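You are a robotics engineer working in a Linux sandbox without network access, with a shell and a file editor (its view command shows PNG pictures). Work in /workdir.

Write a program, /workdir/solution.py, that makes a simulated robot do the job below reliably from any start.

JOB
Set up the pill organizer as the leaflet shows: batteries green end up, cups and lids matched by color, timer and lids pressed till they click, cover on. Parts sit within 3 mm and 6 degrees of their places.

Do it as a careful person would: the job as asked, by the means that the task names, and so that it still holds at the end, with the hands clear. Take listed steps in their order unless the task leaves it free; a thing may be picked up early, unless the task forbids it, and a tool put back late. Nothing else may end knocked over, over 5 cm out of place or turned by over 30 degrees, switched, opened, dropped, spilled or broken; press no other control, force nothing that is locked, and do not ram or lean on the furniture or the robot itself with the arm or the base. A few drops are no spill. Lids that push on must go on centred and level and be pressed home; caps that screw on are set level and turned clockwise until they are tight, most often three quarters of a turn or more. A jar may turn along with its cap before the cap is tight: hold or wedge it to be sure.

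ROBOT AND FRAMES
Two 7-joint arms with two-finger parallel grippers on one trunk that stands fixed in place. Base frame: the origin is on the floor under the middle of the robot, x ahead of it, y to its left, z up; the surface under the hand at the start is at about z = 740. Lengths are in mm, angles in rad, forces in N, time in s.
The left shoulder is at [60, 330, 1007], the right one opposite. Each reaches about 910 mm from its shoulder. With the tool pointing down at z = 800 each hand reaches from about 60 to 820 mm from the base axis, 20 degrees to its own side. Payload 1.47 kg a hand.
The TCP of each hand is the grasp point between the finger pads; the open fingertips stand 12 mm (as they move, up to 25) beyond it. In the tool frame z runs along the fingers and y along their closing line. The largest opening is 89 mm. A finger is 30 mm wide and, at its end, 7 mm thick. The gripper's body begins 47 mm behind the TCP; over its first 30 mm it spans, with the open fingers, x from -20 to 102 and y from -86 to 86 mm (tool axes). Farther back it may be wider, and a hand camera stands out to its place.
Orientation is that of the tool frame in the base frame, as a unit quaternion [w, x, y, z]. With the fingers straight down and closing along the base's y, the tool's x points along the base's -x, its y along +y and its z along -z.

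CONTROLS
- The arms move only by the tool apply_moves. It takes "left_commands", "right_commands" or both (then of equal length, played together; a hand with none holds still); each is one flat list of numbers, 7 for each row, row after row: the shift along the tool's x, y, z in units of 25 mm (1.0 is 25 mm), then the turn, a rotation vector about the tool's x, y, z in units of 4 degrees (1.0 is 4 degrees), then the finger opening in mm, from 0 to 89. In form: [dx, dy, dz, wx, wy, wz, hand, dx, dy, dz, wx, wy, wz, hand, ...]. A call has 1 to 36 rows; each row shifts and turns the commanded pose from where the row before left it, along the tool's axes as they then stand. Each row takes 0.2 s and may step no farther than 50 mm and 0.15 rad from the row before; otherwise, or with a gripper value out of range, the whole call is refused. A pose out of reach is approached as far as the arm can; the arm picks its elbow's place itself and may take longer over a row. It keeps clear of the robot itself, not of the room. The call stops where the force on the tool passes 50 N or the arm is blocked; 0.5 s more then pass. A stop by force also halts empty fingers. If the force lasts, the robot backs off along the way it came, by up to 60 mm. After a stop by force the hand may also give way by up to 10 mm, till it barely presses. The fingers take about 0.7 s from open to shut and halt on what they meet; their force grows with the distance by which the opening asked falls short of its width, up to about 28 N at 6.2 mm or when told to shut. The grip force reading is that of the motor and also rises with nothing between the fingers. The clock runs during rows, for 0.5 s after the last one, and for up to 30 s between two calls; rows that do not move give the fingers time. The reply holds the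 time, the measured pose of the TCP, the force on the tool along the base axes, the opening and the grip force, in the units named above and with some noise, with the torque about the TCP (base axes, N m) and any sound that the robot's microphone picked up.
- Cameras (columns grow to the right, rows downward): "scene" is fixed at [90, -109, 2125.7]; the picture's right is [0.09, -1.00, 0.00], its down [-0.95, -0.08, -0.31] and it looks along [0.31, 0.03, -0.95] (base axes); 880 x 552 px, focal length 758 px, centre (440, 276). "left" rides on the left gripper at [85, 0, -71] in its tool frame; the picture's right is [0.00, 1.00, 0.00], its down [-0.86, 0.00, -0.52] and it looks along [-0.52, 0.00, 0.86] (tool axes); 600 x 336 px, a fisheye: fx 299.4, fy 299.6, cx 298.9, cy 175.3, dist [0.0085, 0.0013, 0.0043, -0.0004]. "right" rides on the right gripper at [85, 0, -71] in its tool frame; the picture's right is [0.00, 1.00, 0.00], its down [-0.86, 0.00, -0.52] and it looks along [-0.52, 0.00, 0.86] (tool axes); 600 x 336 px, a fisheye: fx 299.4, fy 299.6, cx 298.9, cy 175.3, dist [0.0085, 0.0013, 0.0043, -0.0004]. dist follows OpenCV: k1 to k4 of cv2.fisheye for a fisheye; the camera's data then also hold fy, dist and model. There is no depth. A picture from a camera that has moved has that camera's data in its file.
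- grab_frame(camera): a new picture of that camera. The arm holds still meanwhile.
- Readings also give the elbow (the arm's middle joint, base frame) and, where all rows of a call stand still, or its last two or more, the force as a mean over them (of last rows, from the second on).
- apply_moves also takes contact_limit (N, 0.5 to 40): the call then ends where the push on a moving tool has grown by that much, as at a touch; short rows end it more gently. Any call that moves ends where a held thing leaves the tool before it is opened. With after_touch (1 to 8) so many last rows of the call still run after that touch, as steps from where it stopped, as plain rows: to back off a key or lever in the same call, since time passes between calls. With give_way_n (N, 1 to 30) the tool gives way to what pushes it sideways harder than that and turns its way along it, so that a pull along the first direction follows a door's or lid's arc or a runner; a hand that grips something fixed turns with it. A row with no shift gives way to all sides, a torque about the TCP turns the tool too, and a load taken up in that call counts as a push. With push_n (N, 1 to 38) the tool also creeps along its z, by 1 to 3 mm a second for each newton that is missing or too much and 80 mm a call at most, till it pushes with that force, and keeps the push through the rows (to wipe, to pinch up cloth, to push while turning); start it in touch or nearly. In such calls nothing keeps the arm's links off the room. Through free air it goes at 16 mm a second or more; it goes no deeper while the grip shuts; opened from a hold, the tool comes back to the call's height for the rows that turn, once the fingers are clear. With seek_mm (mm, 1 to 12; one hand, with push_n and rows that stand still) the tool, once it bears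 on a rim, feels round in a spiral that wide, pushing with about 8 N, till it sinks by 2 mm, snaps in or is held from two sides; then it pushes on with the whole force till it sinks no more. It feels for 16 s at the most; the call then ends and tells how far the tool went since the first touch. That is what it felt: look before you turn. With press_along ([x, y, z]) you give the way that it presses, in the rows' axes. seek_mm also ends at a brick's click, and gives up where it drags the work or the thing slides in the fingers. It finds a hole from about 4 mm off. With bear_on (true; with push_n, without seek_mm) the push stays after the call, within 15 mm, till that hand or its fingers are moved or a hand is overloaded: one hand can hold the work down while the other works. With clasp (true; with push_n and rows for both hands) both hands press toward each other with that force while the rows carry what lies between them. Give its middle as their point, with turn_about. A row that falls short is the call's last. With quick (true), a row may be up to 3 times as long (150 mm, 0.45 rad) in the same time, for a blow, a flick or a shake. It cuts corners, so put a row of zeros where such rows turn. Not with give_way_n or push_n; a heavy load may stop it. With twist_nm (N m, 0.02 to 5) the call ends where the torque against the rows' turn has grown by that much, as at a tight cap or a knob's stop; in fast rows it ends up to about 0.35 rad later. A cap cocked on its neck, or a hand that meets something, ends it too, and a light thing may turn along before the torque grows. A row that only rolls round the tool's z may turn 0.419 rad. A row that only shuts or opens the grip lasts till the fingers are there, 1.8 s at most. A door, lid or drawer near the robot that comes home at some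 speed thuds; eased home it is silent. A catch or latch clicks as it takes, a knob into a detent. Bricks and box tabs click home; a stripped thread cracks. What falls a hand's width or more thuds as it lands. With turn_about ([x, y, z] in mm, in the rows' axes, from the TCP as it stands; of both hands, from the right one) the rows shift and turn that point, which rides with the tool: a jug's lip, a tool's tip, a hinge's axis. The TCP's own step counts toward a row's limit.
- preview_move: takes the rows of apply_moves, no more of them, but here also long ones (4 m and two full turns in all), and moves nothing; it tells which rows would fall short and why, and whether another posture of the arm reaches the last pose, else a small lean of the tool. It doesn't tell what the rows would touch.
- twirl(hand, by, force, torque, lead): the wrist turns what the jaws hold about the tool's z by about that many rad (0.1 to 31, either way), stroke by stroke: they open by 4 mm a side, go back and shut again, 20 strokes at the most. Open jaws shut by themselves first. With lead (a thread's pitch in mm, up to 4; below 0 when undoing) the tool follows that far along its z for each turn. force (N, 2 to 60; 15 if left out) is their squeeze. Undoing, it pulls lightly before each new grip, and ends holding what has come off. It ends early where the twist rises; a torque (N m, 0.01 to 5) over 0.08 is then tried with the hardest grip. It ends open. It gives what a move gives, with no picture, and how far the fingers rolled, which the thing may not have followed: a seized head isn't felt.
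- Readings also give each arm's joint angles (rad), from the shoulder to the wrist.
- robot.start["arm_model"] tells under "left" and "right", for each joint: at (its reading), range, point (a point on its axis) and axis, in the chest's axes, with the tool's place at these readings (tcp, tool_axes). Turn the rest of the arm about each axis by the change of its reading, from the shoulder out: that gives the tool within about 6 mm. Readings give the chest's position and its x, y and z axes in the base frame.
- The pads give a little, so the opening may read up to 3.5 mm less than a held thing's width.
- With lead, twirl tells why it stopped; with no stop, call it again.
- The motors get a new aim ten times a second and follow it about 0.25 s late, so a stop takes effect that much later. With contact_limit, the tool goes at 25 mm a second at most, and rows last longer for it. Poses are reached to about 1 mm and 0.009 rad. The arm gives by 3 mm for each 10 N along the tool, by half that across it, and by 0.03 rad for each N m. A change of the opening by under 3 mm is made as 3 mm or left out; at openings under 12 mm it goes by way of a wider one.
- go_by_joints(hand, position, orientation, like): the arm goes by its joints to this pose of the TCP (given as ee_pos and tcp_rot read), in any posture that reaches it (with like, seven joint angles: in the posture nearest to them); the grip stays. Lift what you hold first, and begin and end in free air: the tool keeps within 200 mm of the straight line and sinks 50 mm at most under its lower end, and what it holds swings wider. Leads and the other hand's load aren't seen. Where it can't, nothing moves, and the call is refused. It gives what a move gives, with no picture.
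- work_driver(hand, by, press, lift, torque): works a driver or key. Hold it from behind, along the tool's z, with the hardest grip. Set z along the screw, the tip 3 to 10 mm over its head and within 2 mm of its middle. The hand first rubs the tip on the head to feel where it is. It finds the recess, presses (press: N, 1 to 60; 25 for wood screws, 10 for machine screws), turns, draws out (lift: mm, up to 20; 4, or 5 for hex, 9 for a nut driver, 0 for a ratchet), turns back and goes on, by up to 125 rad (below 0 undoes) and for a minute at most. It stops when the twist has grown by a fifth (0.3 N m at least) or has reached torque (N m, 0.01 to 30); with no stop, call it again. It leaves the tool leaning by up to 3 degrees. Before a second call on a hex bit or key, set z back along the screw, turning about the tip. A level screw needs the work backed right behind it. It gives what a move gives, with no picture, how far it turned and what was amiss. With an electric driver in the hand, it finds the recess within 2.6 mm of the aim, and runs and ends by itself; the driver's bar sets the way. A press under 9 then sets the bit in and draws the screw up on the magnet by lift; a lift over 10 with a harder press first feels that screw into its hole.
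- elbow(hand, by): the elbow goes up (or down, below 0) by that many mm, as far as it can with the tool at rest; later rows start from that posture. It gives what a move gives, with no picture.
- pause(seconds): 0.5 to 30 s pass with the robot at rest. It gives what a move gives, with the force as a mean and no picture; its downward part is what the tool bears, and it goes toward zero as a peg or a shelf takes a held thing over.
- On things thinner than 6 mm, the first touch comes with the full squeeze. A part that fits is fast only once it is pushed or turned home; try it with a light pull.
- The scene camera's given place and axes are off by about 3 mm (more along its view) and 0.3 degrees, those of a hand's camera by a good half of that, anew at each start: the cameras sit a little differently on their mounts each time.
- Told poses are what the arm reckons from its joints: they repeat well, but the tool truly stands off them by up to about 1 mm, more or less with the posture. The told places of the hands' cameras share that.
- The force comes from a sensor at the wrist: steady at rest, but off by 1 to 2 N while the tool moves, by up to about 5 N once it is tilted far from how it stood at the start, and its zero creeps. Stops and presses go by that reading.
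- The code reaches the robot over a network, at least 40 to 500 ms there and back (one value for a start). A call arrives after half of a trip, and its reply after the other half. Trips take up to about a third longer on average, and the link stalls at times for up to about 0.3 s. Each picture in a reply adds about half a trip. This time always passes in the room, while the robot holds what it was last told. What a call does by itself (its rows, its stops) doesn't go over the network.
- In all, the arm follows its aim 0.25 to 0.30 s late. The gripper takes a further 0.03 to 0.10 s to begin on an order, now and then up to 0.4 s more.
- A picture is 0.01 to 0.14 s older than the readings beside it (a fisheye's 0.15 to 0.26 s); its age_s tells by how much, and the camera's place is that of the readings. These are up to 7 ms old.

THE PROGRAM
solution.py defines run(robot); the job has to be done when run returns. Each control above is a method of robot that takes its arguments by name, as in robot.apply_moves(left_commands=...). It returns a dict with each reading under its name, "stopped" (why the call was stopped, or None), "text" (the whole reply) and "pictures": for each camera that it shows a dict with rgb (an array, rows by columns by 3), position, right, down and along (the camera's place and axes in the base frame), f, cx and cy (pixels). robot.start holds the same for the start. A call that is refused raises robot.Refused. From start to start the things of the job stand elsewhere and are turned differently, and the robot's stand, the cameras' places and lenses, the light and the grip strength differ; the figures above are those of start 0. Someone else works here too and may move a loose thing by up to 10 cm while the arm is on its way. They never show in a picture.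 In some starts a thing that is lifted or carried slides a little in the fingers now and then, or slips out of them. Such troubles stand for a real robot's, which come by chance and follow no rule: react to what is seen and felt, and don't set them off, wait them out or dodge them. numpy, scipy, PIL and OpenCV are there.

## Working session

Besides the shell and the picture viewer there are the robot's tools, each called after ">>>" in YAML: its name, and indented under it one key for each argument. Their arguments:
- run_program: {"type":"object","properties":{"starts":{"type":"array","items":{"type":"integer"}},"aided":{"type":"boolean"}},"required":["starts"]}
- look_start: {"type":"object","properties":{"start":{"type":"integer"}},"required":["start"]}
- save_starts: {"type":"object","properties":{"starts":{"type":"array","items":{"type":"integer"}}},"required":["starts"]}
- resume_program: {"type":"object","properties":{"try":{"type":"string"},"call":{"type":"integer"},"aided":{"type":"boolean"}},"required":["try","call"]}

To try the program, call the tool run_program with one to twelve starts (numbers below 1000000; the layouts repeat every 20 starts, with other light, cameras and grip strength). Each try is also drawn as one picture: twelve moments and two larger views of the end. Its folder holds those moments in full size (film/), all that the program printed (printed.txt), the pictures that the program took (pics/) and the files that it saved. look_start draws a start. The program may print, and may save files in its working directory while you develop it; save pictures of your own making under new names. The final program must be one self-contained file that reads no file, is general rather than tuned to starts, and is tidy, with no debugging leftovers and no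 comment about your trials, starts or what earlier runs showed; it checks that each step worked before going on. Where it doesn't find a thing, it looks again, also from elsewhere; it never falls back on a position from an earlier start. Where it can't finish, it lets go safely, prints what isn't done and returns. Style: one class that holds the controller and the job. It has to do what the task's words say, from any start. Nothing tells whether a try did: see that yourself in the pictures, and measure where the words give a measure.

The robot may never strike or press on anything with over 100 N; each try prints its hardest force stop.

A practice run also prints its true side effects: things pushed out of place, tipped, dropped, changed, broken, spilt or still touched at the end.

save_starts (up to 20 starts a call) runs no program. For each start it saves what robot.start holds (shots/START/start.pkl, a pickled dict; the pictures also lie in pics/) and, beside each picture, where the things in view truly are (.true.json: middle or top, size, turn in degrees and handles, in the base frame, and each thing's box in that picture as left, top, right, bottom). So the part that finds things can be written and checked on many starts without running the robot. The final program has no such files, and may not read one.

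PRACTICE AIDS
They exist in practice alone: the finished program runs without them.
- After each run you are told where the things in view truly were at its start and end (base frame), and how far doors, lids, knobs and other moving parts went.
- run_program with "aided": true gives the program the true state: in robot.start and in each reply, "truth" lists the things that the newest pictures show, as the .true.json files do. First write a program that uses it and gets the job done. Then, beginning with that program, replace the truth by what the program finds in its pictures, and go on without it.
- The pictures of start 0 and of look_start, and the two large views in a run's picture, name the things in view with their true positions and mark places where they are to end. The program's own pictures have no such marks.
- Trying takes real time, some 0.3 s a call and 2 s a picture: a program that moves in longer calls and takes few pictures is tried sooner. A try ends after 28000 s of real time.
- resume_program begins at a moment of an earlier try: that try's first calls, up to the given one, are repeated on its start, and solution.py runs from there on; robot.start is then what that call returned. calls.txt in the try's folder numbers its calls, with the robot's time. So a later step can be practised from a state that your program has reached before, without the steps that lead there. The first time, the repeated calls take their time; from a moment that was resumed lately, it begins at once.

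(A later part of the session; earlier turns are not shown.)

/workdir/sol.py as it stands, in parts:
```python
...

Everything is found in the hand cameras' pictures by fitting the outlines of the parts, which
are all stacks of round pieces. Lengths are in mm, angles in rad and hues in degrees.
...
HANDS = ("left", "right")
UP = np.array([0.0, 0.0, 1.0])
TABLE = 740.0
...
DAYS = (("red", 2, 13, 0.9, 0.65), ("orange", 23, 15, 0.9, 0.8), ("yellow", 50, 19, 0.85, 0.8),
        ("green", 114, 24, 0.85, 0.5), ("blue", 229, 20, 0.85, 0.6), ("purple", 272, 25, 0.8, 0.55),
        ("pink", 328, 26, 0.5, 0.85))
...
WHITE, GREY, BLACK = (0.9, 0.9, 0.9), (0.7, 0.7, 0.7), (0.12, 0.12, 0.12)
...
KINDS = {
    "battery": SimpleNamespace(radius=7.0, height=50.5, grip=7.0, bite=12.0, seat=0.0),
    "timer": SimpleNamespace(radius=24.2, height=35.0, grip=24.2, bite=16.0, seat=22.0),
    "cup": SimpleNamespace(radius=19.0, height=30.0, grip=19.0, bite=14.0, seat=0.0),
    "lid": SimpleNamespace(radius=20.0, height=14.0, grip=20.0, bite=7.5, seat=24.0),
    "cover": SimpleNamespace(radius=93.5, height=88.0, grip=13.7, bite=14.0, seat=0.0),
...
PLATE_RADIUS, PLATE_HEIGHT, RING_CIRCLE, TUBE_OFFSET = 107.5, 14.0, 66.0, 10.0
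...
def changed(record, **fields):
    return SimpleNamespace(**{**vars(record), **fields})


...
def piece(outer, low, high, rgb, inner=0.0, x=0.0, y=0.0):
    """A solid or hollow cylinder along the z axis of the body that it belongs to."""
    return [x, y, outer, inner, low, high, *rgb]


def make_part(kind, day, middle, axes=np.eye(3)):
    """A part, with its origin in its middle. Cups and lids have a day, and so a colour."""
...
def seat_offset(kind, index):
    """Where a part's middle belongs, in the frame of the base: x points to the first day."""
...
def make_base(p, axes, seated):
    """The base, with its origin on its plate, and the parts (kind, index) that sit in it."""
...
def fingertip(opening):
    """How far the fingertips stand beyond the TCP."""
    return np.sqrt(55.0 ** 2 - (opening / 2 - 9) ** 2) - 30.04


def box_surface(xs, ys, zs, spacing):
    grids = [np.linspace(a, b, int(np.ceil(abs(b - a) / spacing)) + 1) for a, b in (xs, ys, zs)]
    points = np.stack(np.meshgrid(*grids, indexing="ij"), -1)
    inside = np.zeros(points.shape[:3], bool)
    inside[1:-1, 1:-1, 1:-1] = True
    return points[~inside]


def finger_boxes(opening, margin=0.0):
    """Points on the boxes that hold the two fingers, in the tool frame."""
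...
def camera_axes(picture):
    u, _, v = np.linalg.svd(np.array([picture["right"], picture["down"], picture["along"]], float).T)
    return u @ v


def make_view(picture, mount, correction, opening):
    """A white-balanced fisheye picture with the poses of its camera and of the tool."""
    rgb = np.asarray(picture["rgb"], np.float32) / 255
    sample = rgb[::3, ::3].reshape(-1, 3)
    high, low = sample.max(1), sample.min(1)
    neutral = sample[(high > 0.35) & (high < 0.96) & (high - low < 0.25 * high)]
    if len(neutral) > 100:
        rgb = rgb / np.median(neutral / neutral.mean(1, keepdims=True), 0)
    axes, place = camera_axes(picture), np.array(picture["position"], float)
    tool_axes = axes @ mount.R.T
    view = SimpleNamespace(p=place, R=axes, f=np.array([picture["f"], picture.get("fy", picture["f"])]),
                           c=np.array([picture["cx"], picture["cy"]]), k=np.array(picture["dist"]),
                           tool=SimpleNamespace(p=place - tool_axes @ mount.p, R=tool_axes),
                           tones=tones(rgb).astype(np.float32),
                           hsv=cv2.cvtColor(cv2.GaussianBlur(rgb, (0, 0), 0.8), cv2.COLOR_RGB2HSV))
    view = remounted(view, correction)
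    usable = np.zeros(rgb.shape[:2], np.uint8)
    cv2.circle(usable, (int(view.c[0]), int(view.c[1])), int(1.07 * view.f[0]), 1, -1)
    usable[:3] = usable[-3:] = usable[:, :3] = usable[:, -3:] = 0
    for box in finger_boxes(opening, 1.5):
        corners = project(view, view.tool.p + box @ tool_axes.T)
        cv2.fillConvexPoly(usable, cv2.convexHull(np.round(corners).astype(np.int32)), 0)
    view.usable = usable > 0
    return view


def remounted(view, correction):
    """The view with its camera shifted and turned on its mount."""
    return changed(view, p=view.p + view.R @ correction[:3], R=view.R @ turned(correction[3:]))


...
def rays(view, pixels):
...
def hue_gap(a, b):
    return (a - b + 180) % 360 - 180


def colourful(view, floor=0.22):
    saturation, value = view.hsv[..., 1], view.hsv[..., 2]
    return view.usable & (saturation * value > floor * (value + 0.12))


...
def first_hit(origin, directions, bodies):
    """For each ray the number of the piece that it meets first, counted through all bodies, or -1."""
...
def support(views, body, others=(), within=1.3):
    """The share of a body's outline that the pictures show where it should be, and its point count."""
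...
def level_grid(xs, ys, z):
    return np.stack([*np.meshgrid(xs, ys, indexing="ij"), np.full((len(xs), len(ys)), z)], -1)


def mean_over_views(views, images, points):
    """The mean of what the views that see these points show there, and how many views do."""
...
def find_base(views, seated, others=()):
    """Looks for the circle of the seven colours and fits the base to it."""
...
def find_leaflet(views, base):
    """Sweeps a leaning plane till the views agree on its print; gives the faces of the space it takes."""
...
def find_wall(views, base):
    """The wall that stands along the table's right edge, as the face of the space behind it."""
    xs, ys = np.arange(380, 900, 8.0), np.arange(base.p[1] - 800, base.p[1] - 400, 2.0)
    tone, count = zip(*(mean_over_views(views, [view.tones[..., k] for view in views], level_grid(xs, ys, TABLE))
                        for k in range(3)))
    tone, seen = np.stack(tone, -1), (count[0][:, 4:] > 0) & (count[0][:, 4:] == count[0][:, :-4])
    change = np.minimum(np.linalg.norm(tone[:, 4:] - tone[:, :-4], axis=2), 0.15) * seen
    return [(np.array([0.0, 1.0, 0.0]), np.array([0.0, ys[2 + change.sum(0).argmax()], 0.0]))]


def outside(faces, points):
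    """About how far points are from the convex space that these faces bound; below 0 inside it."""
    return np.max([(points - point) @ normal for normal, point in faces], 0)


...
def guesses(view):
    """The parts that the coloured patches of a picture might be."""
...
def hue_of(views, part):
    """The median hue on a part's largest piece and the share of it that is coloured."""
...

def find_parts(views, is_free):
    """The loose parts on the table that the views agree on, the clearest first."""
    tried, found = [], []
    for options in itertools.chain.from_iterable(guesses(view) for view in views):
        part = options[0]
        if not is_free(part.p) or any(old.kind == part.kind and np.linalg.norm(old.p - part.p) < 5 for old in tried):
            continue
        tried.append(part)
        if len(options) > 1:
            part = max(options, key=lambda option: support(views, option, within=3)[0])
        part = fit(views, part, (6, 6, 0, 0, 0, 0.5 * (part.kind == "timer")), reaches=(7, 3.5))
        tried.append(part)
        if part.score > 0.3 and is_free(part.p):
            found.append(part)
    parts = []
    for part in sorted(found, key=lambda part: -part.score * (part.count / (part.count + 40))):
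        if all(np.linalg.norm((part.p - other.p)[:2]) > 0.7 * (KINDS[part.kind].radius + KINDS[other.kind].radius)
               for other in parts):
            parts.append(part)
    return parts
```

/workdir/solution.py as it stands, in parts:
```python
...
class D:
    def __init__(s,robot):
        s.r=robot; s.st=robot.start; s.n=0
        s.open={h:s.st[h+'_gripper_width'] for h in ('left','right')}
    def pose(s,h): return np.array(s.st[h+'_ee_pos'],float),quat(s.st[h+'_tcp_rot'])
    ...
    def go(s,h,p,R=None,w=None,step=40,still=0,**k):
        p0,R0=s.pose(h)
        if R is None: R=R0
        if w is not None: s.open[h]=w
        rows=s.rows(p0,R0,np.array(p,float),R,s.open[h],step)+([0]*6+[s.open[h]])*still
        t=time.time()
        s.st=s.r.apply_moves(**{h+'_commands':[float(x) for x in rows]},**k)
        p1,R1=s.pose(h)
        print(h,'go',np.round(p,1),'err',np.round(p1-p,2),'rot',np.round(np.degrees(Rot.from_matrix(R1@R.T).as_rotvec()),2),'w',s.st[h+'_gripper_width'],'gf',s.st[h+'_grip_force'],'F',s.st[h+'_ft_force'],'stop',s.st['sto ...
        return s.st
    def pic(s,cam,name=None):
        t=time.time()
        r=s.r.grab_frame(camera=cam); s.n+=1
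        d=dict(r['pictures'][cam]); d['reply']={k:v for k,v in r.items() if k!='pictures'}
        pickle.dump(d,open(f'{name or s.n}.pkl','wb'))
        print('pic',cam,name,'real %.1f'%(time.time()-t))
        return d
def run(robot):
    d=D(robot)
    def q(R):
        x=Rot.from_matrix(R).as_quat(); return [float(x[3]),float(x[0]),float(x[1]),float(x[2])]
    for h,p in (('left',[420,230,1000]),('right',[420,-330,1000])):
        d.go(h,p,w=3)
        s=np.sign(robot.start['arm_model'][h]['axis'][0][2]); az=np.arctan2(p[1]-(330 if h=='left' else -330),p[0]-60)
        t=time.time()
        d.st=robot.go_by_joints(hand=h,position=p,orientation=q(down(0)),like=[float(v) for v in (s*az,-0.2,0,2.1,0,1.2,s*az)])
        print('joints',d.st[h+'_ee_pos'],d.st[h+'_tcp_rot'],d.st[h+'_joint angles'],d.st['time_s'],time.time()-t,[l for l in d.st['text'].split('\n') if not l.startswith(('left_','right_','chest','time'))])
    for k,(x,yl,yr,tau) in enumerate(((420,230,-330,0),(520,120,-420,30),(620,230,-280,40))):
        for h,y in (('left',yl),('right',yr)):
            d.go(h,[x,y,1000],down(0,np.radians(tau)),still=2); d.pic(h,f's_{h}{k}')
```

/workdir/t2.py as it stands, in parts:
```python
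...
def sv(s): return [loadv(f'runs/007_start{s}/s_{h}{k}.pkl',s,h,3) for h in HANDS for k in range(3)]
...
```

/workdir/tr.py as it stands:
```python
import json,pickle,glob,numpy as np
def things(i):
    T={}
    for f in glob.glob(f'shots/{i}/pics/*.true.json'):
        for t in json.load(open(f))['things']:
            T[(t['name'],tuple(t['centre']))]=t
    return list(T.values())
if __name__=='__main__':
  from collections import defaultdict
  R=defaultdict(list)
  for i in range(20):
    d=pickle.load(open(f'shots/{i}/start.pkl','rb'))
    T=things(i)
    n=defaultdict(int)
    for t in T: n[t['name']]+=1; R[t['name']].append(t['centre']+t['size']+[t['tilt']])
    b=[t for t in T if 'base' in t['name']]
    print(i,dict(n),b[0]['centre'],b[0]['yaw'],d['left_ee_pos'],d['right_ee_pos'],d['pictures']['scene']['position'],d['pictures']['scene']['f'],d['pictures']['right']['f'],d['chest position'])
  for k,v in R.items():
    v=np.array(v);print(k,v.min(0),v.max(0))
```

```bash
cd /workdir && python3 - <<'EOF'
s=open('src/c_find.py').read()
i=s.index('def find_parts')
s=s[:i]+'''def find_parts(views, barriers, base):
    """The loose parts on the table that the views agree on, the clearest first."""
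    def is_open(view, place):
        sight = view.p + np.linspace(0, 1, 30)[:, None] * (place - view.p)
        return (all(outside(faces, sight).min() > 0 for faces in barriers) and np.hypot(*place[:2]) < 1150
                and np.linalg.norm((place - base.p)[:2]) > PLATE_RADIUS)

    tried, found = [], []
    for view in views:
        for options in guesses(view):
            part = options[0]
            if not is_open(view, part.p) or any(old.kind == part.kind and apart(old, part) < 5 for old in tried):
                continue
            tried.append(part)
            if len(options) > 1:
                part = max(options, key=lambda option: support(views, option, within=3)[0])
            part = fit(views, part, (6, 6, 0, 0, 0, 0.5 * (part.kind == "timer")), reaches=(7, 3.5))
            tried.append(part)
            if part.score > 0.45 and is_open(view, part.p):
                found.append(part)
    parts = []
    for part in sorted(found, key=lambda part: -part.score * (part.count / (part.count + 40))):
        if all(apart(part, other) > 0.7 * (KINDS[part.kind].radius + KINDS[other.kind].radius) for other in parts):
            parts.append(part)
    return parts


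def apart(one, other):
    return np.linalg.norm((one.p - other.p)[:2])


def match_days(views, parts, days):
    """Gives each of these days the cup or lid whose hue suits it, and drops the others."""
    hues = [hue_of(views, part) for part in parts]
    cost = np.array([[(hue_gap(hue, DAYS[day][1]) / DAYS[day][2]) ** 2 + 3 * (1 - part.score) + 2 * max(0.6 - share, 0)
                      for day in days] for part, (hue, share) in zip(parts, hues)]).reshape(len(parts), len(days))
    return [changed(parts[row], day=days[column], pieces=make_part(parts[row].kind, days[column], UP).pieces)
            for row, column in zip(*linear_sum_assignment(np.minimum(cost, 4))) if cost[row, column] < 4]


def find_clutter(views, bodies):
    """Low columns (x, y, radius, top) on whatever else is coloured and stands on the table."""
    swollen = [changed(body, pieces=body.pieces + [0, 0, 5, 0, -3, 3, 0, 0, 0]) for body in bodies]
    images = []
    for view in views:
        image = colourful(view, 0.27)
        rows, columns = np.nonzero(image)
        image[rows, columns] = first_hit(view.p, rays(view, np.stack([columns, rows], 1)), swollen) < 0
        images.append(image)
    grid = level_grid(np.arange(200, 1000, 10.0), np.arange(-800, 600, 10.0), TABLE + 18)
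    share, _ = mean_over_views(views, images, grid)
    cells = grid[cv2.morphologyEx((share > 0.45).astype(np.uint8), cv2.MORPH_OPEN, np.ones((2, 2), np.uint8),
                                  anchor=(0, 0)) > 0]
    return np.array([[x, y, 9.0, TABLE + 22] for x, y, _ in cells]).reshape(-1, 4)

'''
s=s.replace('''    cells = grid[cv2.morphologyEx((share > 0.45).astype(np.uint8), cv2.MORPH_OPEN, np.ones((2, 2), np.uint8),
                                  anchor=(0, 0)) > 0]
''','''    cells = grid[cv2.medianBlur((share > 0.4).astype(np.uint8), 3) > 0]
''')
s=s.replace("ys[2 + change.sum(0).argmax()], 0.0","ys[2 + change.sum(0).argmax()] + 5, 0.0")
open('src/c_find.py','w').write(s)
EOF
cat > src/d_plan.py <<'EOF'

# ---------------------------------------------------------------------------------- the hand's poses
# A pose is (x, y, z, yaw, tilt). The fingers always close along a level line; the camera's side of
# the hand faces the yaw, and the tilt swings the fingers towards that side.

YAWS = np.radians(np.arange(-130, 131, 10.0))
TILTS = np.radians(np.arange(-20, 46, 5.0))
CRUISE = TABLE + 150
HOVER = 55.0


def axes_of(poses):
    cos, sin, upright, lean = np.cos(poses[..., 3]), np.sin(poses[..., 3]), np.cos(poses[..., 4]), np.sin(poses[..., 4])
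    return np.stack([np.stack([upright * cos, upright * sin, lean], -1), np.stack([sin, -cos, 0 * cos], -1),
                     np.stack([lean * cos, lean * sin, -upright], -1)], -1)


def shifted(poses, by):
    return poses + np.pad(by, (0, 2))


def between(start, end, step=30.0):
    """Poses from one to another, one for each row, setting out and arriving gently."""
    count = int(np.ceil(max(np.linalg.norm((end - start)[:3]) / step, np.linalg.norm((end - start)[3:]) / 0.088)))
    count = max(count, 3) if np.abs(end - start).max() > 0.002 else 1
    return start + (end - start) * (1 - np.cos(np.pi * np.arange(1, count + 1) / count))[:, None] / 2


def hand_points(opening):
    """Points on the fingers, the gripper's body, its camera and the wrist, in the tool frame."""
    span = max(opening / 2 + 42, 55)
    boxes = [((-22, 22), (-span, span), (-77, -45)), ((-38, 38), (-55, 55), (-150, -60)),
             ((-62, -38), (-25, 25), (-122, -76)), ((38, 113), (-22, 22), (-102, -60))]
    angles = np.arange(16) * np.pi / 8
    wrist = [(60 * np.cos(angle), 60 * np.sin(angle), z) for angle in angles for z in (-150, -200, -250, -300)]
    return np.vstack([*finger_boxes(opening), *(box_surface(*box, 16) for box in boxes), wrist])


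def load_points(held):
    """Points on both ends of a held part, in the tool frame."""
    kind = KINDS[held.kind]
    angles = np.linspace(0, 2 * np.pi, int(8 + kind.radius / 2), endpoint=False)
    rim = [(radius * np.cos(angle), radius * np.sin(angle), z) for angle in angles
           for radius, z in ((kind.radius, -kind.height / 2), (kind.grip, kind.height / 2))]
    return held.p + np.array(rim) @ held.R.T


def grip_on(part, tilt):
    """An upright part as it will lie in the tool frame when a hand with this tilt takes it."""
    kind, axes = KINDS[part.kind], axes_of(np.array([0, 0, 0, 0, tilt]))
    tips = np.array([-np.clip(20 * np.sin(tilt), -10, 10), 0, fingertip(2 * kind.grip)])
    return changed(part, p=tips - (kind.height / 2 - kind.bite) * UP @ axes, R=axes.T)


def holding_at(held, middle, yaw, tilt):
    """The poses in which the hand holds a part with its middle at this place."""
    poses = np.stack(np.broadcast_arrays(0.0, 0.0, 0.0, yaw, tilt), -1)
    poses[..., :3] = middle - axes_of(poses) @ held.p
    return poses


def columns_of(body):
    """The upright cylinders (x, y, radius, top) that a body takes up."""
    pieces = body.pieces
    if body.kind == "cover":
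        pieces = np.vstack([pieces, piece(KINDS["cover"].radius, -44, 24, GREY)])
    tops = body.p + pieces[:, [0, 1, 5]] @ body.R.T
    return np.column_stack([tops[:, :2], pieces[:, 2], tops[:, 2]])


def clearance(poses, points, columns, barriers):
    """For each pose, how far points of the tool frame stay from the things on the table."""
    world = poses[:, None, :3] + points @ axes_of(poses).swapaxes(1, 2)
    gaps = np.min([outside(faces, world) for faces in barriers] + [3 * (world[..., 2] - TABLE)], 0).min(1)
    for number, cloud in enumerate(world):
        near = columns[np.hypot(*(columns[:, :2] - poses[number, :2]).T) < columns[:, 2] + 170]
        cloud = cloud[cloud[:, 2] < near[:, 3].max(initial=0) + 30]
        across = np.hypot(cloud[:, :1] - near[:, 0], cloud[:, 1:2] - near[:, 1]) - near[:, 2]
        above = cloud[:, 2:] - near[:, 3]
        gap = np.where((across > 0) & (above > 0), np.hypot(across, above), np.maximum(across, above))
        gaps[number] = min(gaps[number], gap.min(initial=30))
    return gaps


def crowding(gaps, wanted=9.0):
    return np.where(gaps < 0.5, np.inf, (np.maximum(wanted - gaps, 0) / 3) ** 2)

EOF
cat > src/e_job.py <<'EOF'

# ---------------------------------------------------------------------------------- the job

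STEPS = ([("battery", 0), ("battery", 1), ("timer", 0)] + [("cup", day) for day in range(len(DAYS))]
         + [("lid", day) for day in range(len(DAYS))] + [("cover", 0)])
# How far above its seat a part first meets the rim that it has to pass.
ENTRY = {"battery": 30.0, "timer": 29.0, "cup": 7.0, "lid": 6.0, "cover": 58.0}
OVERVIEWS = {"left": ((400, 230, 1000, 0, 0.1), (500, 30, 1000, 0, 0.5), (540, 300, 1000, 0, 0.5),
                      (630, 170, 1000, 0, 0.7)),
             "right": ((400, -330, 1000, 0, 0.1), (500, -200, 1000, 0, 0.5), (540, -430, 1000, 0, 0.5),
                       (630, -310, 1000, 0, 0.7))}
HOMES = {"left": np.array([420.0, 230, 1000, 0, 0]), "right": np.array([420.0, -330, 1000, 0, 0])}
PARKS = {"left": np.array([280.0, 500, 980, 0.4, 0]), "right": np.array([290.0, -400, 980, 0, 0])}
ATTEMPTS = 6
SHUT, NARROW = 0.0, 3.0


def name_of(kind, index):
    return f"{DAYS[index][0]} {kind}" if kind in ("cup", "lid") else kind


class OrganizerJob:
    """Drives the two arms and assembles the organizer. A step that goes wrong raises RuntimeError."""

    def __init__(self, robot):
        self.robot, self.state = robot, robot.start
        self.aims, self.poses, self.openings, self.mounts, self.corrections, self.shoulders = {}, {}, {}, {}, {}, {}
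        for hand in HANDS:
            chest = np.array(self.state["chest axes"], float)
            self.shoulders[hand] = self.state["chest position"] + self.state["arm_model"][hand]["point"][0] @ chest
            self.openings[hand] = min(self.read(hand, "gripper_width"), 89.0)
            self.corrections[hand] = np.zeros(6)
            self.sync(hand)
            (place, axes), picture = self.aims[hand], self.state["pictures"][hand]
            self.mounts[hand] = SimpleNamespace(p=(picture["position"] - place) @ axes, R=axes.T @ camera_axes(picture))
        self.held = dict.fromkeys(HANDS)
        self.base, self.seated, self.loose = None, [], []
        self.barriers, self.clutter = [], np.zeros((0, 4))

    # ------------------------------------------------------------------ controller

    def read(self, hand, name):
        return self.state[f"{hand}_{name}"]

    def bearing(self, hand, places):
        offset = places[..., :2] - self.shoulders[hand][:2]
        return np.arctan2(offset[..., 1], offset[..., 0])

    def sync(self, hand):
        """Takes the measured pose as the one that the next rows start from."""
        w, x, y, z = self.read(hand, "tcp_rot")
        place, axes = np.array(self.read(hand, "ee_pos"), float), Rotation.from_quat([x, y, z, w]).as_matrix()
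        bearing = self.bearing(hand, place)
        yaw = bearing + (np.arctan2(axes[0, 1], -axes[1, 1]) - bearing + np.pi) % (2 * np.pi) - np.pi
        self.aims[hand] = place, axes
        self.poses[hand] = np.array([*place, yaw, np.arctan2(axes[2, 0], -axes[2, 2])])

    def send(self, hand, steps, **options):
        """Plays rows (shift in mm, turn in rad) and tells whether they were stopped."""
        rows = [[*step[:3] / 25, *step[3:] / np.radians(4), self.openings[hand]] for step in np.array(steps, float)]
        self.state = self.robot.apply_moves(**{f"{hand}_commands": np.ravel(rows).tolist()}, **options)
        if self.state["stopped"] or "push_n" in options:
            self.sync(hand)
        return bool(self.state["stopped"])

    def follow(self, hand, poses, **options):
        """Moves through poses and tells whether something stopped the hand."""
        for chunk in np.array_split(poses, -(-len(poses) // 36)):
            steps = []
            for pose in chunk:
                (place, axes), next_axes = self.aims[hand], axes_of(pose)
                steps.append([*(pose[:3] - place) @ axes, *Rotation.from_matrix(axes.T @ next_axes).as_rotvec()])
                self.aims[hand], self.poses[hand] = (pose[:3], next_axes), pose
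            if self.send(hand, steps, **options):
                return True
        return False

    def move(self, hand, *goals, step=30.0):
        """Moves through free air and lets the hand come to rest."""
        corners = [self.poses[hand], *goals]
        legs = [between(start, end, step) for start, end in zip(corners, corners[1:])] + [[goals[-1]] * 2]
        batch = legs[0]
        for leg in legs[1:] + [None]:
            if leg is not None and (len(batch) + len(leg) <= 36 or len(leg) <= 2):
                batch = np.vstack([batch, leg])
                continue
            if self.follow(hand, batch):
                raise RuntimeError(f"the {hand} hand was stopped: {self.state['stopped']}")
            batch = leg
        self.sync(hand)
        if np.linalg.norm((self.poses[hand] - goals[-1]) * [1, 1, 1, 80, 80]) > 5:
            raise RuntimeError(f"the {hand} hand fell short of its aim")

    def lower(self, hand, goal, step, force=4.0):
        """Goes straight to a pose till something is touched; tells how far above the pose it ended."""
        count = max(int(np.ceil(np.linalg.norm((goal - self.poses[hand])[:3]) / step)), 1)
        self.follow(hand, np.linspace(self.poses[hand], goal, count + 1)[1:], contact_limit=force)
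        return self.read(hand, "ee_pos")[2] - goal[2]

    def push(self, hand, force, rows, **options):
        """Presses straight down and tells whether a click was heard."""
        down = -UP @ self.aims[hand][1]
        self.send(hand, np.zeros((rows, 6)), push_n=force, press_along=down.tolist(), **options)
        return any("snap" in line or "click" in line for line in self.state["text"].splitlines() if "heard" in line)

    def set_fingers(self, hand, opening):
        self.openings[hand] = min(opening, 89.0)
        self.send(hand, np.zeros((1, 6)))

    def look(self, hand):
        picture = self.robot.grab_frame(camera=hand)["pictures"][hand]
        return make_view(picture, self.mounts[hand], self.corrections[hand], self.read(hand, "gripper_width"))

    def straighten_arm(self, hand):
        """From its home pose, puts the arm in the posture with its elbow up."""
        home = HOMES[hand]
        x, y, z, w = Rotation.from_matrix(axes_of(home)).as_quat().tolist()
        turn = float(np.sign(self.robot.start["arm_model"][hand]["axis"][0][2]) * self.bearing(hand, home))
        self.state = self.robot.go_by_joints(hand=hand, position=home[:3].tolist(), orientation=[w, x, y, z],
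                                             like=[turn, -0.2, 0.0, 2.1, 0.0, 1.2, turn])
        self.sync(hand)

    # ------------------------------------------------------------------ planning

    def strain(self, hand, poses):
        """How awkward poses are for an arm: infinite where they are out of its reach."""
        fingers = axes_of(poses)[..., 2]
        wrist = poses[..., :3] - 247 * fingers - self.shoulders[hand]
        along = (wrist * fingers).sum(-1)
        stretch = np.hypot(along, np.linalg.norm(wrist - along[..., None] * fingers, axis=-1) - 76)
        twist = np.abs(poses[..., 3] - self.bearing(hand, poses))
        cost = (np.maximum(stretch - 600, 0) / 15) ** 2 + (twist / 1.7) ** 4 + 0.2 * twist
        return np.where((stretch > 640) | (twist > 2.55), np.inf, cost)

    def columns(self, *without):
        """The things on the table, but for some loose parts and seated steps."""
        base = make_base(self.base.p, self.base.R, [step for step in self.seated if step not in without])
        loose = [part for part in self.loose if not any(part is other for other in without)]
        return np.vstack([self.clutter] + [columns_of(body) for body in [base, *loose]])

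    def outer_points(self, hand):
        points = hand_points(max(self.openings[hand], self.read(hand, "gripper_width")))
        return points if self.held[hand] is None else np.vstack([points, load_points(self.held[hand])])

    def travel(self, hand, goal, lowest=CRUISE):
        """Goes up, across and down to a pose, by the lowest and straightest way that is clear."""
        start, points, columns = self.poses[hand], self.outer_points(hand), self.columns()
        best = (np.inf, None)
        for detour, lift, pull in sorted((lift / 60 + pull / 80, lift, pull) for pull in (0, 70, 140)
                                         for lift in (0, 10, 20, 30, 45, 60, 80, 120)):
            if detour >= best[0]:
                break
            level = max(min(start[2], CRUISE), min(goal[2], CRUISE), lowest) + lift
            corners = [shifted(pose, UP * max(level - pose[2], 0)) for pose in (start, goal)]
            if pull:
                corners.insert(1, shifted((corners[0] + corners[1]) / 2, [-pull, 0, 0]))
            path = np.vstack([between(a, b, 8) for a, b in zip(corners, corners[1:])])
            cost = detour + crowding(clearance(path, points, columns, self.barriers).min(), 12)
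            if cost < best[0] and np.isfinite(self.strain(hand, path[len(path) // 5:])).all():
                best = (cost, corners)
        if best[1] is None:
            raise RuntimeError(f"the {hand} hand has no clear way")
        self.move(hand, *best[1], goal)

    def stance(self, hand, held, middle, tilt, opening, columns):
        """The cost and the pose of the best way for a hand to hold a part at a place with this tilt."""
        poses = holding_at(held, middle, self.bearing(hand, middle) + YAWS, tilt)
        cost = np.maximum(self.strain(hand, poses), self.strain(hand, shifted(poses, UP * (CRUISE - poses[0, 2]))))
        within = np.isfinite(cost)
        if within.any():
            cost[within] += crowding(clearance(poses[within], hand_points(opening), columns, self.barriers))
        return cost.min(), poses[cost.argmin()]

    def seat_of(self, step, base):
        return base.p + base.R @ seat_offset(*step) + UP * (15 if step == ("battery", 1) else 0)

    def seat_stance(self, hand, held, step, tilt):
        beneath = [("battery", 0), ("battery", 1)] if step[0] == "timer" else [("cup", step[1])] * (step[0] == "lid")
        return self.stance(hand, held, self.seat_of(step, self.base), tilt, 2 * KINDS[held.kind].grip + 7,
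                           self.columns(*beneath))

    def plan_grasp(self, part, step):
        """The hand and the pose to take a part with, such that it can also set it in its place."""
        best, columns = (np.inf, None, None), self.columns(part)
        for tilt, hand in itertools.product(sorted(TILTS, key=abs), HANDS):
            held, cost = grip_on(part, tilt), (tilt / 0.35) ** 2 + 0.3 * ((hand == "left") != (part.p[1] > self.base.p[1]))
            if cost < best[0]:
                at_pick, pose = self.stance(hand, held, part.p, tilt, 2 * KINDS[part.kind].grip + 16, columns)
                cost += at_pick
            if cost < best[0]:
                cost += self.seat_stance(hand, held, step, tilt)[0]
            if cost < best[0]:
                best = (cost, hand, pose)
        if best[1] is None:
            raise RuntimeError("no hand can get at it")
        return best[1:]

    # ------------------------------------------------------------------ looking round

    def park(self, hand):
        if np.linalg.norm(self.poses[hand][:3] - PARKS[hand][:3]) > 10:
            self.travel(hand, PARKS[hand])

    def call_on(self, hand):
        """Sends the other hand out of the way, and straightens this arm if its elbow has wandered."""
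        self.park(HANDS[hand == "left"])
        if abs(self.read(hand, "joint angles")[2]) > 0.9:
            self.travel(hand, HOMES[hand])
            self.straighten_arm(hand)

    def overview(self, hand, attempt):
        """Pictures of a hand's side of the table; each attempt takes them from other places."""
        aside = 45 * min(attempt, 1) * np.array([np.cos(2.4 * attempt) - 0.5, np.sin(2.4 * attempt), 0])
        self.openings[hand] = NARROW
        views = []
        for pose in OVERVIEWS[hand]:
            self.move(hand, shifted(np.array(pose, float), aside * [1, 0.6, 0]))
            views.append(self.look(hand))
        self.move(hand, PARKS[hand])
        return views

    def calibrate(self, hand):
        """Finds how the camera truly sits on the hand from pictures of the base at three yaws."""
        bearing = self.bearing(hand, self.base.p)
        distance = min(np.linalg.norm((self.base.p - self.shoulders[hand])[:2]) - 20, 640)
        place = self.shoulders[hand][:2] + distance * np.array([np.cos(bearing), np.sin(bearing)])
        views = []
        for yaw, tilt, z in ((-1.6, 0, CRUISE), (0, 0.5, CRUISE + 60), (1.6, 0, CRUISE)):
            self.travel(hand, np.array([*place, z, bearing + yaw, tilt]))
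            views.append(self.look(hand))
        base = fit(views, self.base, (5, 5, 0, 0, 0, 0.05, 2, 2, 2, 0.008, 0.008, 0.008), reaches=(10, 6, 3, 2.5))
        self.park(hand)
        if base.score > 0.6:
            self.corrections[hand] = base.correction
        return views

    def prepare(self):
        """Sorts the arms, finds the base, the leaflet and the wall, calibrates, and finds the parts."""
        for hand in HANDS:
            self.openings[hand] = NARROW
            self.move(hand, np.array([*HOMES[hand][:3], *self.poses[hand][3:]]))
            self.straighten_arm(hand)
        for attempt in range(ATTEMPTS):
            views = {hand: self.overview(hand, attempt) for hand in HANDS[::-1]}
            both = views["left"] + views["right"]
            self.base = find_base(both, self.seated)
            if self.base.score > 0.4:
                break
        else:
            raise RuntimeError("the base is not to be seen")
        self.barriers = [find_leaflet(both, self.base), find_wall(both, self.base)]
        self.clutter = np.array([[*self.base.p[:2], 900.0, TABLE + KINDS["cover"].height]])
        for hand in HANDS[::-1]:
            views[hand] += self.calibrate(hand)
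        self.take_stock([remounted(view, self.corrections[hand]) for hand in HANDS for view in views[hand]])

    def survey(self, attempt):
        views = []
        for hand in HANDS:
            self.call_on(hand)
            self.travel(hand, HOMES[hand])
            views += self.overview(hand, attempt)
        self.take_stock(views)

    def take_stock(self, views):
        """Notes where the base, the parts that are still needed and other things stand."""
        base = find_base(views, self.seated)
        if base.score < 0.45:
            raise RuntimeError("the base is not to be seen")
        parts = find_parts(views, self.barriers, base)
        self.base, self.loose = base, []
        for kind in KINDS:
            alike = [part for part in parts if part.kind == kind]
            missing = [index for name, index in STEPS if name == kind and (name, index) not in self.seated]
            self.loose += match_days(views, alike, missing) if kind in ("cup", "lid") else alike[:len(missing)]
        self.clutter = find_clutter(views, [base, *self.loose])

    # ------------------------------------------------------------------ picking and placing

    def pick(self, hand, part, pose):
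        """Takes a part off the table, looking again from just above it and from round it."""
        kind, held = KINDS[part.kind], grip_on(part, pose[4])
        freedom = (5, 5, 0, 0, 0, 0.2 * (part.kind == "timer"))
        self.openings[hand] = 2 * kind.grip + 16
        self.travel(hand, shifted(pose, UP * HOVER))
        seen = fit([self.look(hand)], part, freedom, [self.base], (12, 6, 3))
        if seen.score < 0.45 or apart(seen, part) > 7:
            raise RuntimeError("it is not where it was")
        part.p = seen.p
        pose = holding_at(held, seen.p, *pose[3:])
        self.move(hand, shifted(pose, UP * (HOVER - 10)))
        if self.lower(hand, pose, 4.5) > 2.5:
            raise RuntimeError("the fingers met something on their way down")
        seen = fit([self.look(hand)], seen, freedom, [self.base], (12, 6, 3))
        if seen.score < 0.4 or apart(seen, part) > 4:
            raise RuntimeError("it is not between the fingers")
        self.set_fingers(hand, SHUT)
        self.loose = [other for other in self.loose if other is not part]
        place, axes = self.aims[hand]
        self.held[hand] = changed(seen, p=(seen.p - place) @ axes * [1, 0, 1], R=axes.T @ seen.R, source=seen.p)
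        self.check_grip(hand)
        self.move(hand, shifted(pose, UP * 15), step=6)
        self.gauge(hand, self.look(hand))

    def check_grip(self, hand):
        if abs(self.read(hand, "gripper_width") + 1 - 2 * KINDS[self.held[hand].kind].grip) > 4:
            raise RuntimeError("it is not in the grip")

    def gauge(self, hand, view, others=()):
        """Measures how the part lies in the fingers."""
        self.check_grip(hand)
        held, tool = self.held[hand], view.tool
        part = changed(held, p=tool.p + tool.R @ held.p, R=tool.R @ held.R)
        frame = axes_of(self.poses[hand] * [1, 1, 1, 1, 0])
        part = fit([view], part, (1, 1, 0.3, 0, 0.005, 0.1 * (part.kind == "timer")), others, (6, 3, 2.5), frame)
        self.held[hand] = changed(part, p=(part.p - tool.p) @ tool.R, R=tool.R.T @ part.R)

    def sight(self, hand, step):
        """Holds the part beside its seat, measures both, and gives the pose that seats it."""
        held, tilt = self.held[hand], self.poses[hand][4]
        cost, pose = self.seat_stance(hand, held, step, tilt)
        if not np.isfinite(cost):
            raise RuntimeError("the hand cannot get at its place")
        back = axes_of(pose * [1, 1, 1, 1, 0])[:, 0] * (0 if held.kind == "cover" else -35)
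        heights = shifted(pose, back) + np.arange(ENTRY[held.kind] + 12, 150, 4)[:, None] * [0, 0, 1, 0, 0]
        gaps = clearance(heights, self.outer_points(hand), self.columns(), self.barriers)
        lowest = TABLE + 32 + pose[2] - (self.seat_of(step, self.base)[2] - KINDS[held.kind].height / 2)
        self.travel(hand, heights[np.argmax(gaps >= min(gaps.max(), 12))], lowest)
        view = self.look(hand)
        self.gauge(hand, view, [self.base])
        held = self.held[hand]
        load = changed(held, p=view.tool.p + view.tool.R @ held.p, R=view.tool.R @ held.R)
        base = fit([view], self.base, (3, 3, 1.5, 0, 0, 0.03), [load], (8, 4, 2.5, 2.5))
        if base.score < 0.5:
            raise RuntimeError("the base is not where it was")
        self.base = changed(base, p=np.array([*base.p[:2], self.base.p[2]]))
        return holding_at(held, self.seat_of(step, base), pose[3], tilt)

    def place(self, hand, step):
        """Sets the held part in its seat, presses it home if it clicks, and lets go."""
        kind = step[0]
        for _ in range(3):
            goal = self.sight(hand, step)
            self.travel(hand, shifted(goal, UP * (ENTRY[kind] + 4 - 15 * (step == ("battery", 1)))), TABLE)
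            if self.seat(hand, step, goal):
                break
            self.check_grip(hand)
        else:
            raise RuntimeError("it does not go into its place")
        self.let_go(hand)
        self.seated.append(step)
        self.base = make_base(self.base.p, self.base.R, self.seated)
        self.inspect(hand, step)

    def seat(self, hand, step, goal):
        """Lowers the held part into its seat and tells whether it got there."""
        kind = step[0]
        below = 0 if step == ("battery", 1) else 2.5
        gap = self.lower(hand, shifted(goal, -UP * below), 2.0) - below
        if gap > (3.5 if kind in ("lid", "timer") else 2.0):
            self.push(hand, 9, 2, seek_mm=4)
            gap = self.poses[hand][2] - goal[2]
        if kind not in ("lid", "timer"):
            return gap < 2.0
        return gap < 3.5 and (self.push(hand, 22, 8) or self.push(hand, 32, 8))

    def let_go(self, hand):
        self.set_fingers(hand, self.read(hand, "gripper_width") + 8)
        self.held[hand] = None
        self.move(hand, shifted(self.poses[hand], UP * HOVER))

    def inspect(self, hand, step):
        """Checks in a picture that the part just set down is in its place."""
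        view = self.look(hand)
        base = fit([view], self.base, (2, 2, 1.5, 0, 0, 0.02), reaches=(5, 2.5))
        part = make_part(*step, base.p + base.R @ seat_offset(*step), base.R)
        part.pieces = part.pieces[:1] if step[0] == "timer" else part.pieces
        seen = fit([view], part, (2, 2, 0), [make_base(base.p, base.R, self.seated[:-1])], (6, 3))
        return seen

    def clear_hands(self):
        """Puts down what a hand still holds and raises both hands."""
        for hand in HANDS:
            self.sync(hand)
            held = self.held[hand]
            if held is not None and self.read(hand, "gripper_width") > KINDS[held.kind].grip:
                _, pose = self.stance(hand, held, held.source, self.poses[hand][4], 2 * KINDS[held.kind].grip + 8, self.columns())
                self.travel(hand, shifted(pose, UP * 15), pose[2] + 32)
                self.lower(hand, shifted(pose, -UP * 8), 2.0)
                self.let_go(hand)
            self.held[hand] = None
            if self.poses[hand][2] < CRUISE - 5:
                self.move(hand, shifted(self.poses[hand], UP * (CRUISE - self.poses[hand][2])))

    def fit_part(self, step):
        kind, index = step
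        parts = [part for part in self.loose if part.kind == kind and part.day in (None, index)]
        if not parts:
            raise RuntimeError("it is not to be seen")
        hand, pose = self.plan_grasp(parts[0], step)
        self.call_on(hand)
        self.pick(hand, parts[0], pose)
        self.place(hand, step)

    def run(self):
        try:
            self.prepare()
            for step in STEPS:
                for attempt in range(ATTEMPTS):
                    try:
                        if attempt:
                            self.clear_hands()
                            self.survey(attempt - 1)
                        self.fit_part(step)
                        break
                    except RuntimeError as trouble:
                        print(f"{name_of(*step)}: {trouble}")
                else:
                    break
            self.clear_hands()
            for hand in HANDS:
                self.park(hand)
        except (RuntimeError, self.robot.Refused) as trouble:
            print(f"Stopped: {trouble}")
        undone = [name_of(*step) for step in STEPS if step not in self.seated]
        print(f"Not done: {', '.join(undone)}" if undone else "The organizer is set up.")


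def run(robot):
    OrganizerJob(robot).run()
EOF
cat > harness.py <<'EOF'


# ======================= development harness (not part of the final program)
import pickle as _pk, time as _tm, functools as _ft, traceback as _tb
np.set_printoptions(suppress=True, linewidth=200, precision=2)
_LOG = None; _DEPTH = [0]; _NP = [0]; _T = [0.0]; _NC = [0]
def log(*a):
    if _LOG is not None: print('%6.1f #%d' % (_T[0], _NC[0]), ' ' * _DEPTH[0], *a, file=_LOG, flush=True)
class _Rec:
    def __init__(s, r): s._r = r; s.start = r.start; s.Refused = r.Refused; s.f = open('record.pkl', 'wb'); _pk.dump(('start', {}, dict(r.start)), s.f)
    def __getattr__(s, name):
        def call(**k):
            try: out = getattr(s._r, name)(**k)
            except s.Refused as e:
                log('REFUSED', name, e); raise
            _NC[0] += 1
            _pk.dump((name, k, dict(out)), s.f); s.f.flush()
            if name == 'grab_frame':
                _NP[0] += 1; log('pic', _NP[0], k['camera'])
            else:
                _T[0] = out['time_s']
                h = k.get('hand') or ('left' if 'left_commands' in k else 'right')
                extra = [l for l in out['text'].split('\n') if l and not l.startswith(('left_', 'right_', 'chest', 'time'))]
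                log('.', name[:5], h[0], len(k.get(h + '_commands', [])) // 7, {a: b for a, b in k.items() if a in ('contact_limit', 'push_n', 'seek_mm')} or '', out[h + '_ee_pos'], 'w', out[h + '_gripper_width'], 'F', out[h + '_ft_force'], 'j', np.round(out[h + '_joint angles'], 1), extra or '')
            return out
        return call
def _short(x):
    if isinstance(x, SimpleNamespace) and hasattr(x, 'kind'):
        lean = np.degrees(np.arccos(np.clip(abs(x.R[2, 2]), 0, 1)))
        return '%s%s%s l%.1f' % (x.kind, getattr(x, 'day', '') if getattr(x, 'day', None) is not None else '', x.p, lean) + (' s%.2f/%d' % (x.score, x.count) if hasattr(x, 'score') else '')
    if isinstance(x, SimpleNamespace): return 'view'
    if isinstance(x, np.ndarray): return str(x) if x.size < 8 else 'arr%s' % (x.shape,)
    if isinstance(x, (list, tuple)): return '(' + ', '.join(_short(y) for y in x[:6]) + ')'
    if isinstance(x, (float, np.floating)): return '%.2f' % x
    return str(x)
def _wrap(name):
    f = getattr(OrganizerJob, name)
    @_ft.wraps(f)
    def g(self, *a, **k):
        log('>', name, _short(a)); _DEPTH[0] += 1
        try: out = f(self, *a, **k)
        except Exception as e:
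            _DEPTH[0] -= 1; log('! ', name, repr(e)); raise
        _DEPTH[0] -= 1
        if out is not None and name not in ('calibrate',): log('<', name, _short(out))
        if name == 'calibrate': log('correction', self.corrections[a[0]][:3], np.degrees(self.corrections[a[0]][3:]))
        if name == 'gauge': log('held', _short(self.held[a[0]]))
        if name == 'take_stock':
            log('base', _short(self.base), 'clutter', len(self.clutter))
            for p in self.loose: log('  ', _short(p))
        return out
    setattr(OrganizerJob, name, g)
for _n in 'prepare survey take_stock calibrate plan_grasp pick gauge sight place seat lower push let_go inspect clear_hands fit_part straighten_arm'.split() + globals().get('MORE', []):
    if hasattr(OrganizerJob, _n): _wrap(_n)
_fit = fit
def fit(views, body, freedom, *a, **k):
    out = _fit(views, body, freedom, *a, **k)
    if len(views) <= 3 and not _QUIET[0]: log('fit', _short(out), 'd', out.p - body.p)
    return out
_QUIET = [False]
_find_parts = find_parts
def find_parts(*a, **k):
    _QUIET[0] = True
    try: return _find_parts(*a, **k)
    finally: _QUIET[0] = False
def run(robot):
    global _LOG
    _LOG = open('log.txt', 'w'); t = _tm.time()
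    try: globals().get('DEV', lambda r: OrganizerJob(r).run())(_Rec(robot))
    except Exception:
        log(_tb.format_exc()); print(_tb.format_exc()[-600:])
    print('sim %.0f s real %.0f s pics %d' % (_T[0], _tm.time() - t, _NP[0]))
EOF
cat > build.sh <<'EOF'
#!/bin/bash
# build.sh [final | extra.py]
cd /workdir && cat src/[a-z]_*.py > sol.py
if [ "$1" == final ]; then cp sol.py solution.py; else cat sol.py harness.py $1 > solution.py; fi
python3 -c "import solution"
EOF
./build.sh; cat > t4.py <<'EOF'
from dv import *
from t2 import sv
import sys
for s in map(int,sys.argv[1:]):
    b,L,W,P=pickle.load(open(f'v/world{s}.pkl','rb')); vs=sv(s)
    j=OrganizerJob(SimpleNamespace(start=pickle.load(open(f'shots/{s}/start.pkl','rb'))))
    j.barriers=[L,W]; t=time.time(); j.take_stock(vs); print(s,len(j.loose),len(j.clutter),'%.1f'%(time.time()-t)); out=[]
    for step in STEPS:
        parts=[p for p in j.loose if p.kind==step[0] and p.day in (None,step[1])]
        if not parts: out.append('MISSING'+str(step)); j.seated.append(step); continue
        t=time.time()
        try:
            h,pose=j.plan_grasp(parts[0],step); held=grip_on(parts[0],pose[4]); c,p2=j.seat_stance(h,held,step,pose[4]); c1,_=j.stance(h,held,parts[0].p,pose[4],2*KINDS[step[0]].grip+16,j.columns(parts[0]))
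            out.append('%s%d %s t%.0f %.0f>%.0f c%.1f+%.1f'%(step[0][:3],step[1],h[0],np.degrees(pose[4]),np.degrees(pose[3]),np.degrees(p2[3]),c1,c))
        except RuntimeError as e: out.append('FAIL'+str(step))
        j.loose=[p for p in j.loose if p is not parts[0]]; j.seated.append(step)
    print('  ',' | '.join(out))
EOF
python3 t4.py 0 10 16
```

```text
0 18 219 4.7
   bat0 l t0 -39>-37 c0.1+0.0 | bat1 l t10 -13>-85 c0.0+0.6 | tim0 r t0 -18>33 c0.0+0.0 | cup0 l t0 -34>-41 c0.0+0.0 | cup1 l t0 -6>-75 c0.0+0.2 | cup2 r t0 55>37 c0.0+0.0 | cup3 l t0 -6>-11 c0.0+0.1 | cup4 l t0 -39>-45 c0.0+0.0 | cup5 l t5 -24>-40 c0.0+0.1 | cup6 l t5 -20>-93 c0.0+0.3 | lid0 r t0 -10>27 c0.0+0.2 | lid1 r t0 17>100 c0.0+0.5 | lid2 r t0 11>47 c0.0+0.2 | lid3 r t0 -14>2 c0.0+0.2 | lid4 l t0 -50>-45 c0.0+0.2 | lid5 l t0 -47>-100 c0.0+0.5 | lid6 r t0 23>30 c0.0+0.6 | cov0 r t0 0>33 c0.0+0.0
10 18 575 4.9
   bat0 r t20 23>16 c0.0+1.2 | bat1 l t20 -24>-82 c0.0+0.2 | tim0 r t25 -38>17 c1.2+0.0 | cup0 l t5 -42>-46 c0.0+0.0 | cup1 l t0 -26>-72 c0.0+0.2 | cup2 r t0 46>43 c0.0+0.1 | cup3 r t5 29>8 c0.0+0.1 | cup4 r t0 29>3 c0.0+0.2 | cup5 r t0 36>60 c0.0+0.2 | cup6 r t15 80>23 c0.2+0.6 | lid0 r t0 -42>29 c0.0+0.2 | lid1 r t10 2>94 c0.0+0.7 | lid2 r t0 1>53 c0.0+0.2 | lid3 r t0 -15>-2 c0.0+0.2 | lid4 r t0 -1>-47 c0.0+0.5 | lid5 r t0 2>70 c0.0+0.6 | lid6 r t0 -10>23 c0.0+0.6 | cov0 r t5 -15>17 c0.0+0.0
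16 18 1282 6.3
   bat0 r t0 48>15 c0.0+0.0 | bat1 l t25 -12>-60 c0.0+0.2 | tim0 r t30 -39>16 c0.1+0.0 | cup0 r t0 55>18 c0.0+0.0 | cup1 l t10 -17>-29 c0.0+0.1 | cup2 r t0 42>41 c0.0+0.1 | cup3 r t5 37>7 c0.0+0.0 | cup4 r t0 29>2 c0.0+0.2 | cup5 r t0 31>59 c0.0+0.2 | cup6 r t30 20>22 c0.7+0.9 | lid0 r t0 -35>28 c0.0+0.2 | lid1 r t0 1>-28 c0.0+0.8 | lid2 r t0 5>51 c0.0+0.2 | lid3 r t5 -25>-3 c0.0+0.2 | lid4 r t0 -2>-48 c0.0+0.5 | lid5 r t-5 17>69 c0.0+0.6 | lid6 r t0 -17>22 c0.0+0.6 | cov0 r t45 -12>16 c0.5+0.0
```

```bash
cd /workdir && sed -i 's/TILTS = np.radians(np.arange(-20, 46, 5.0))/TILTS = np.radians(np.arange(-20, 56, 5.0))/' src/d_plan.py && ./build.sh
```

```text
(no output)
```

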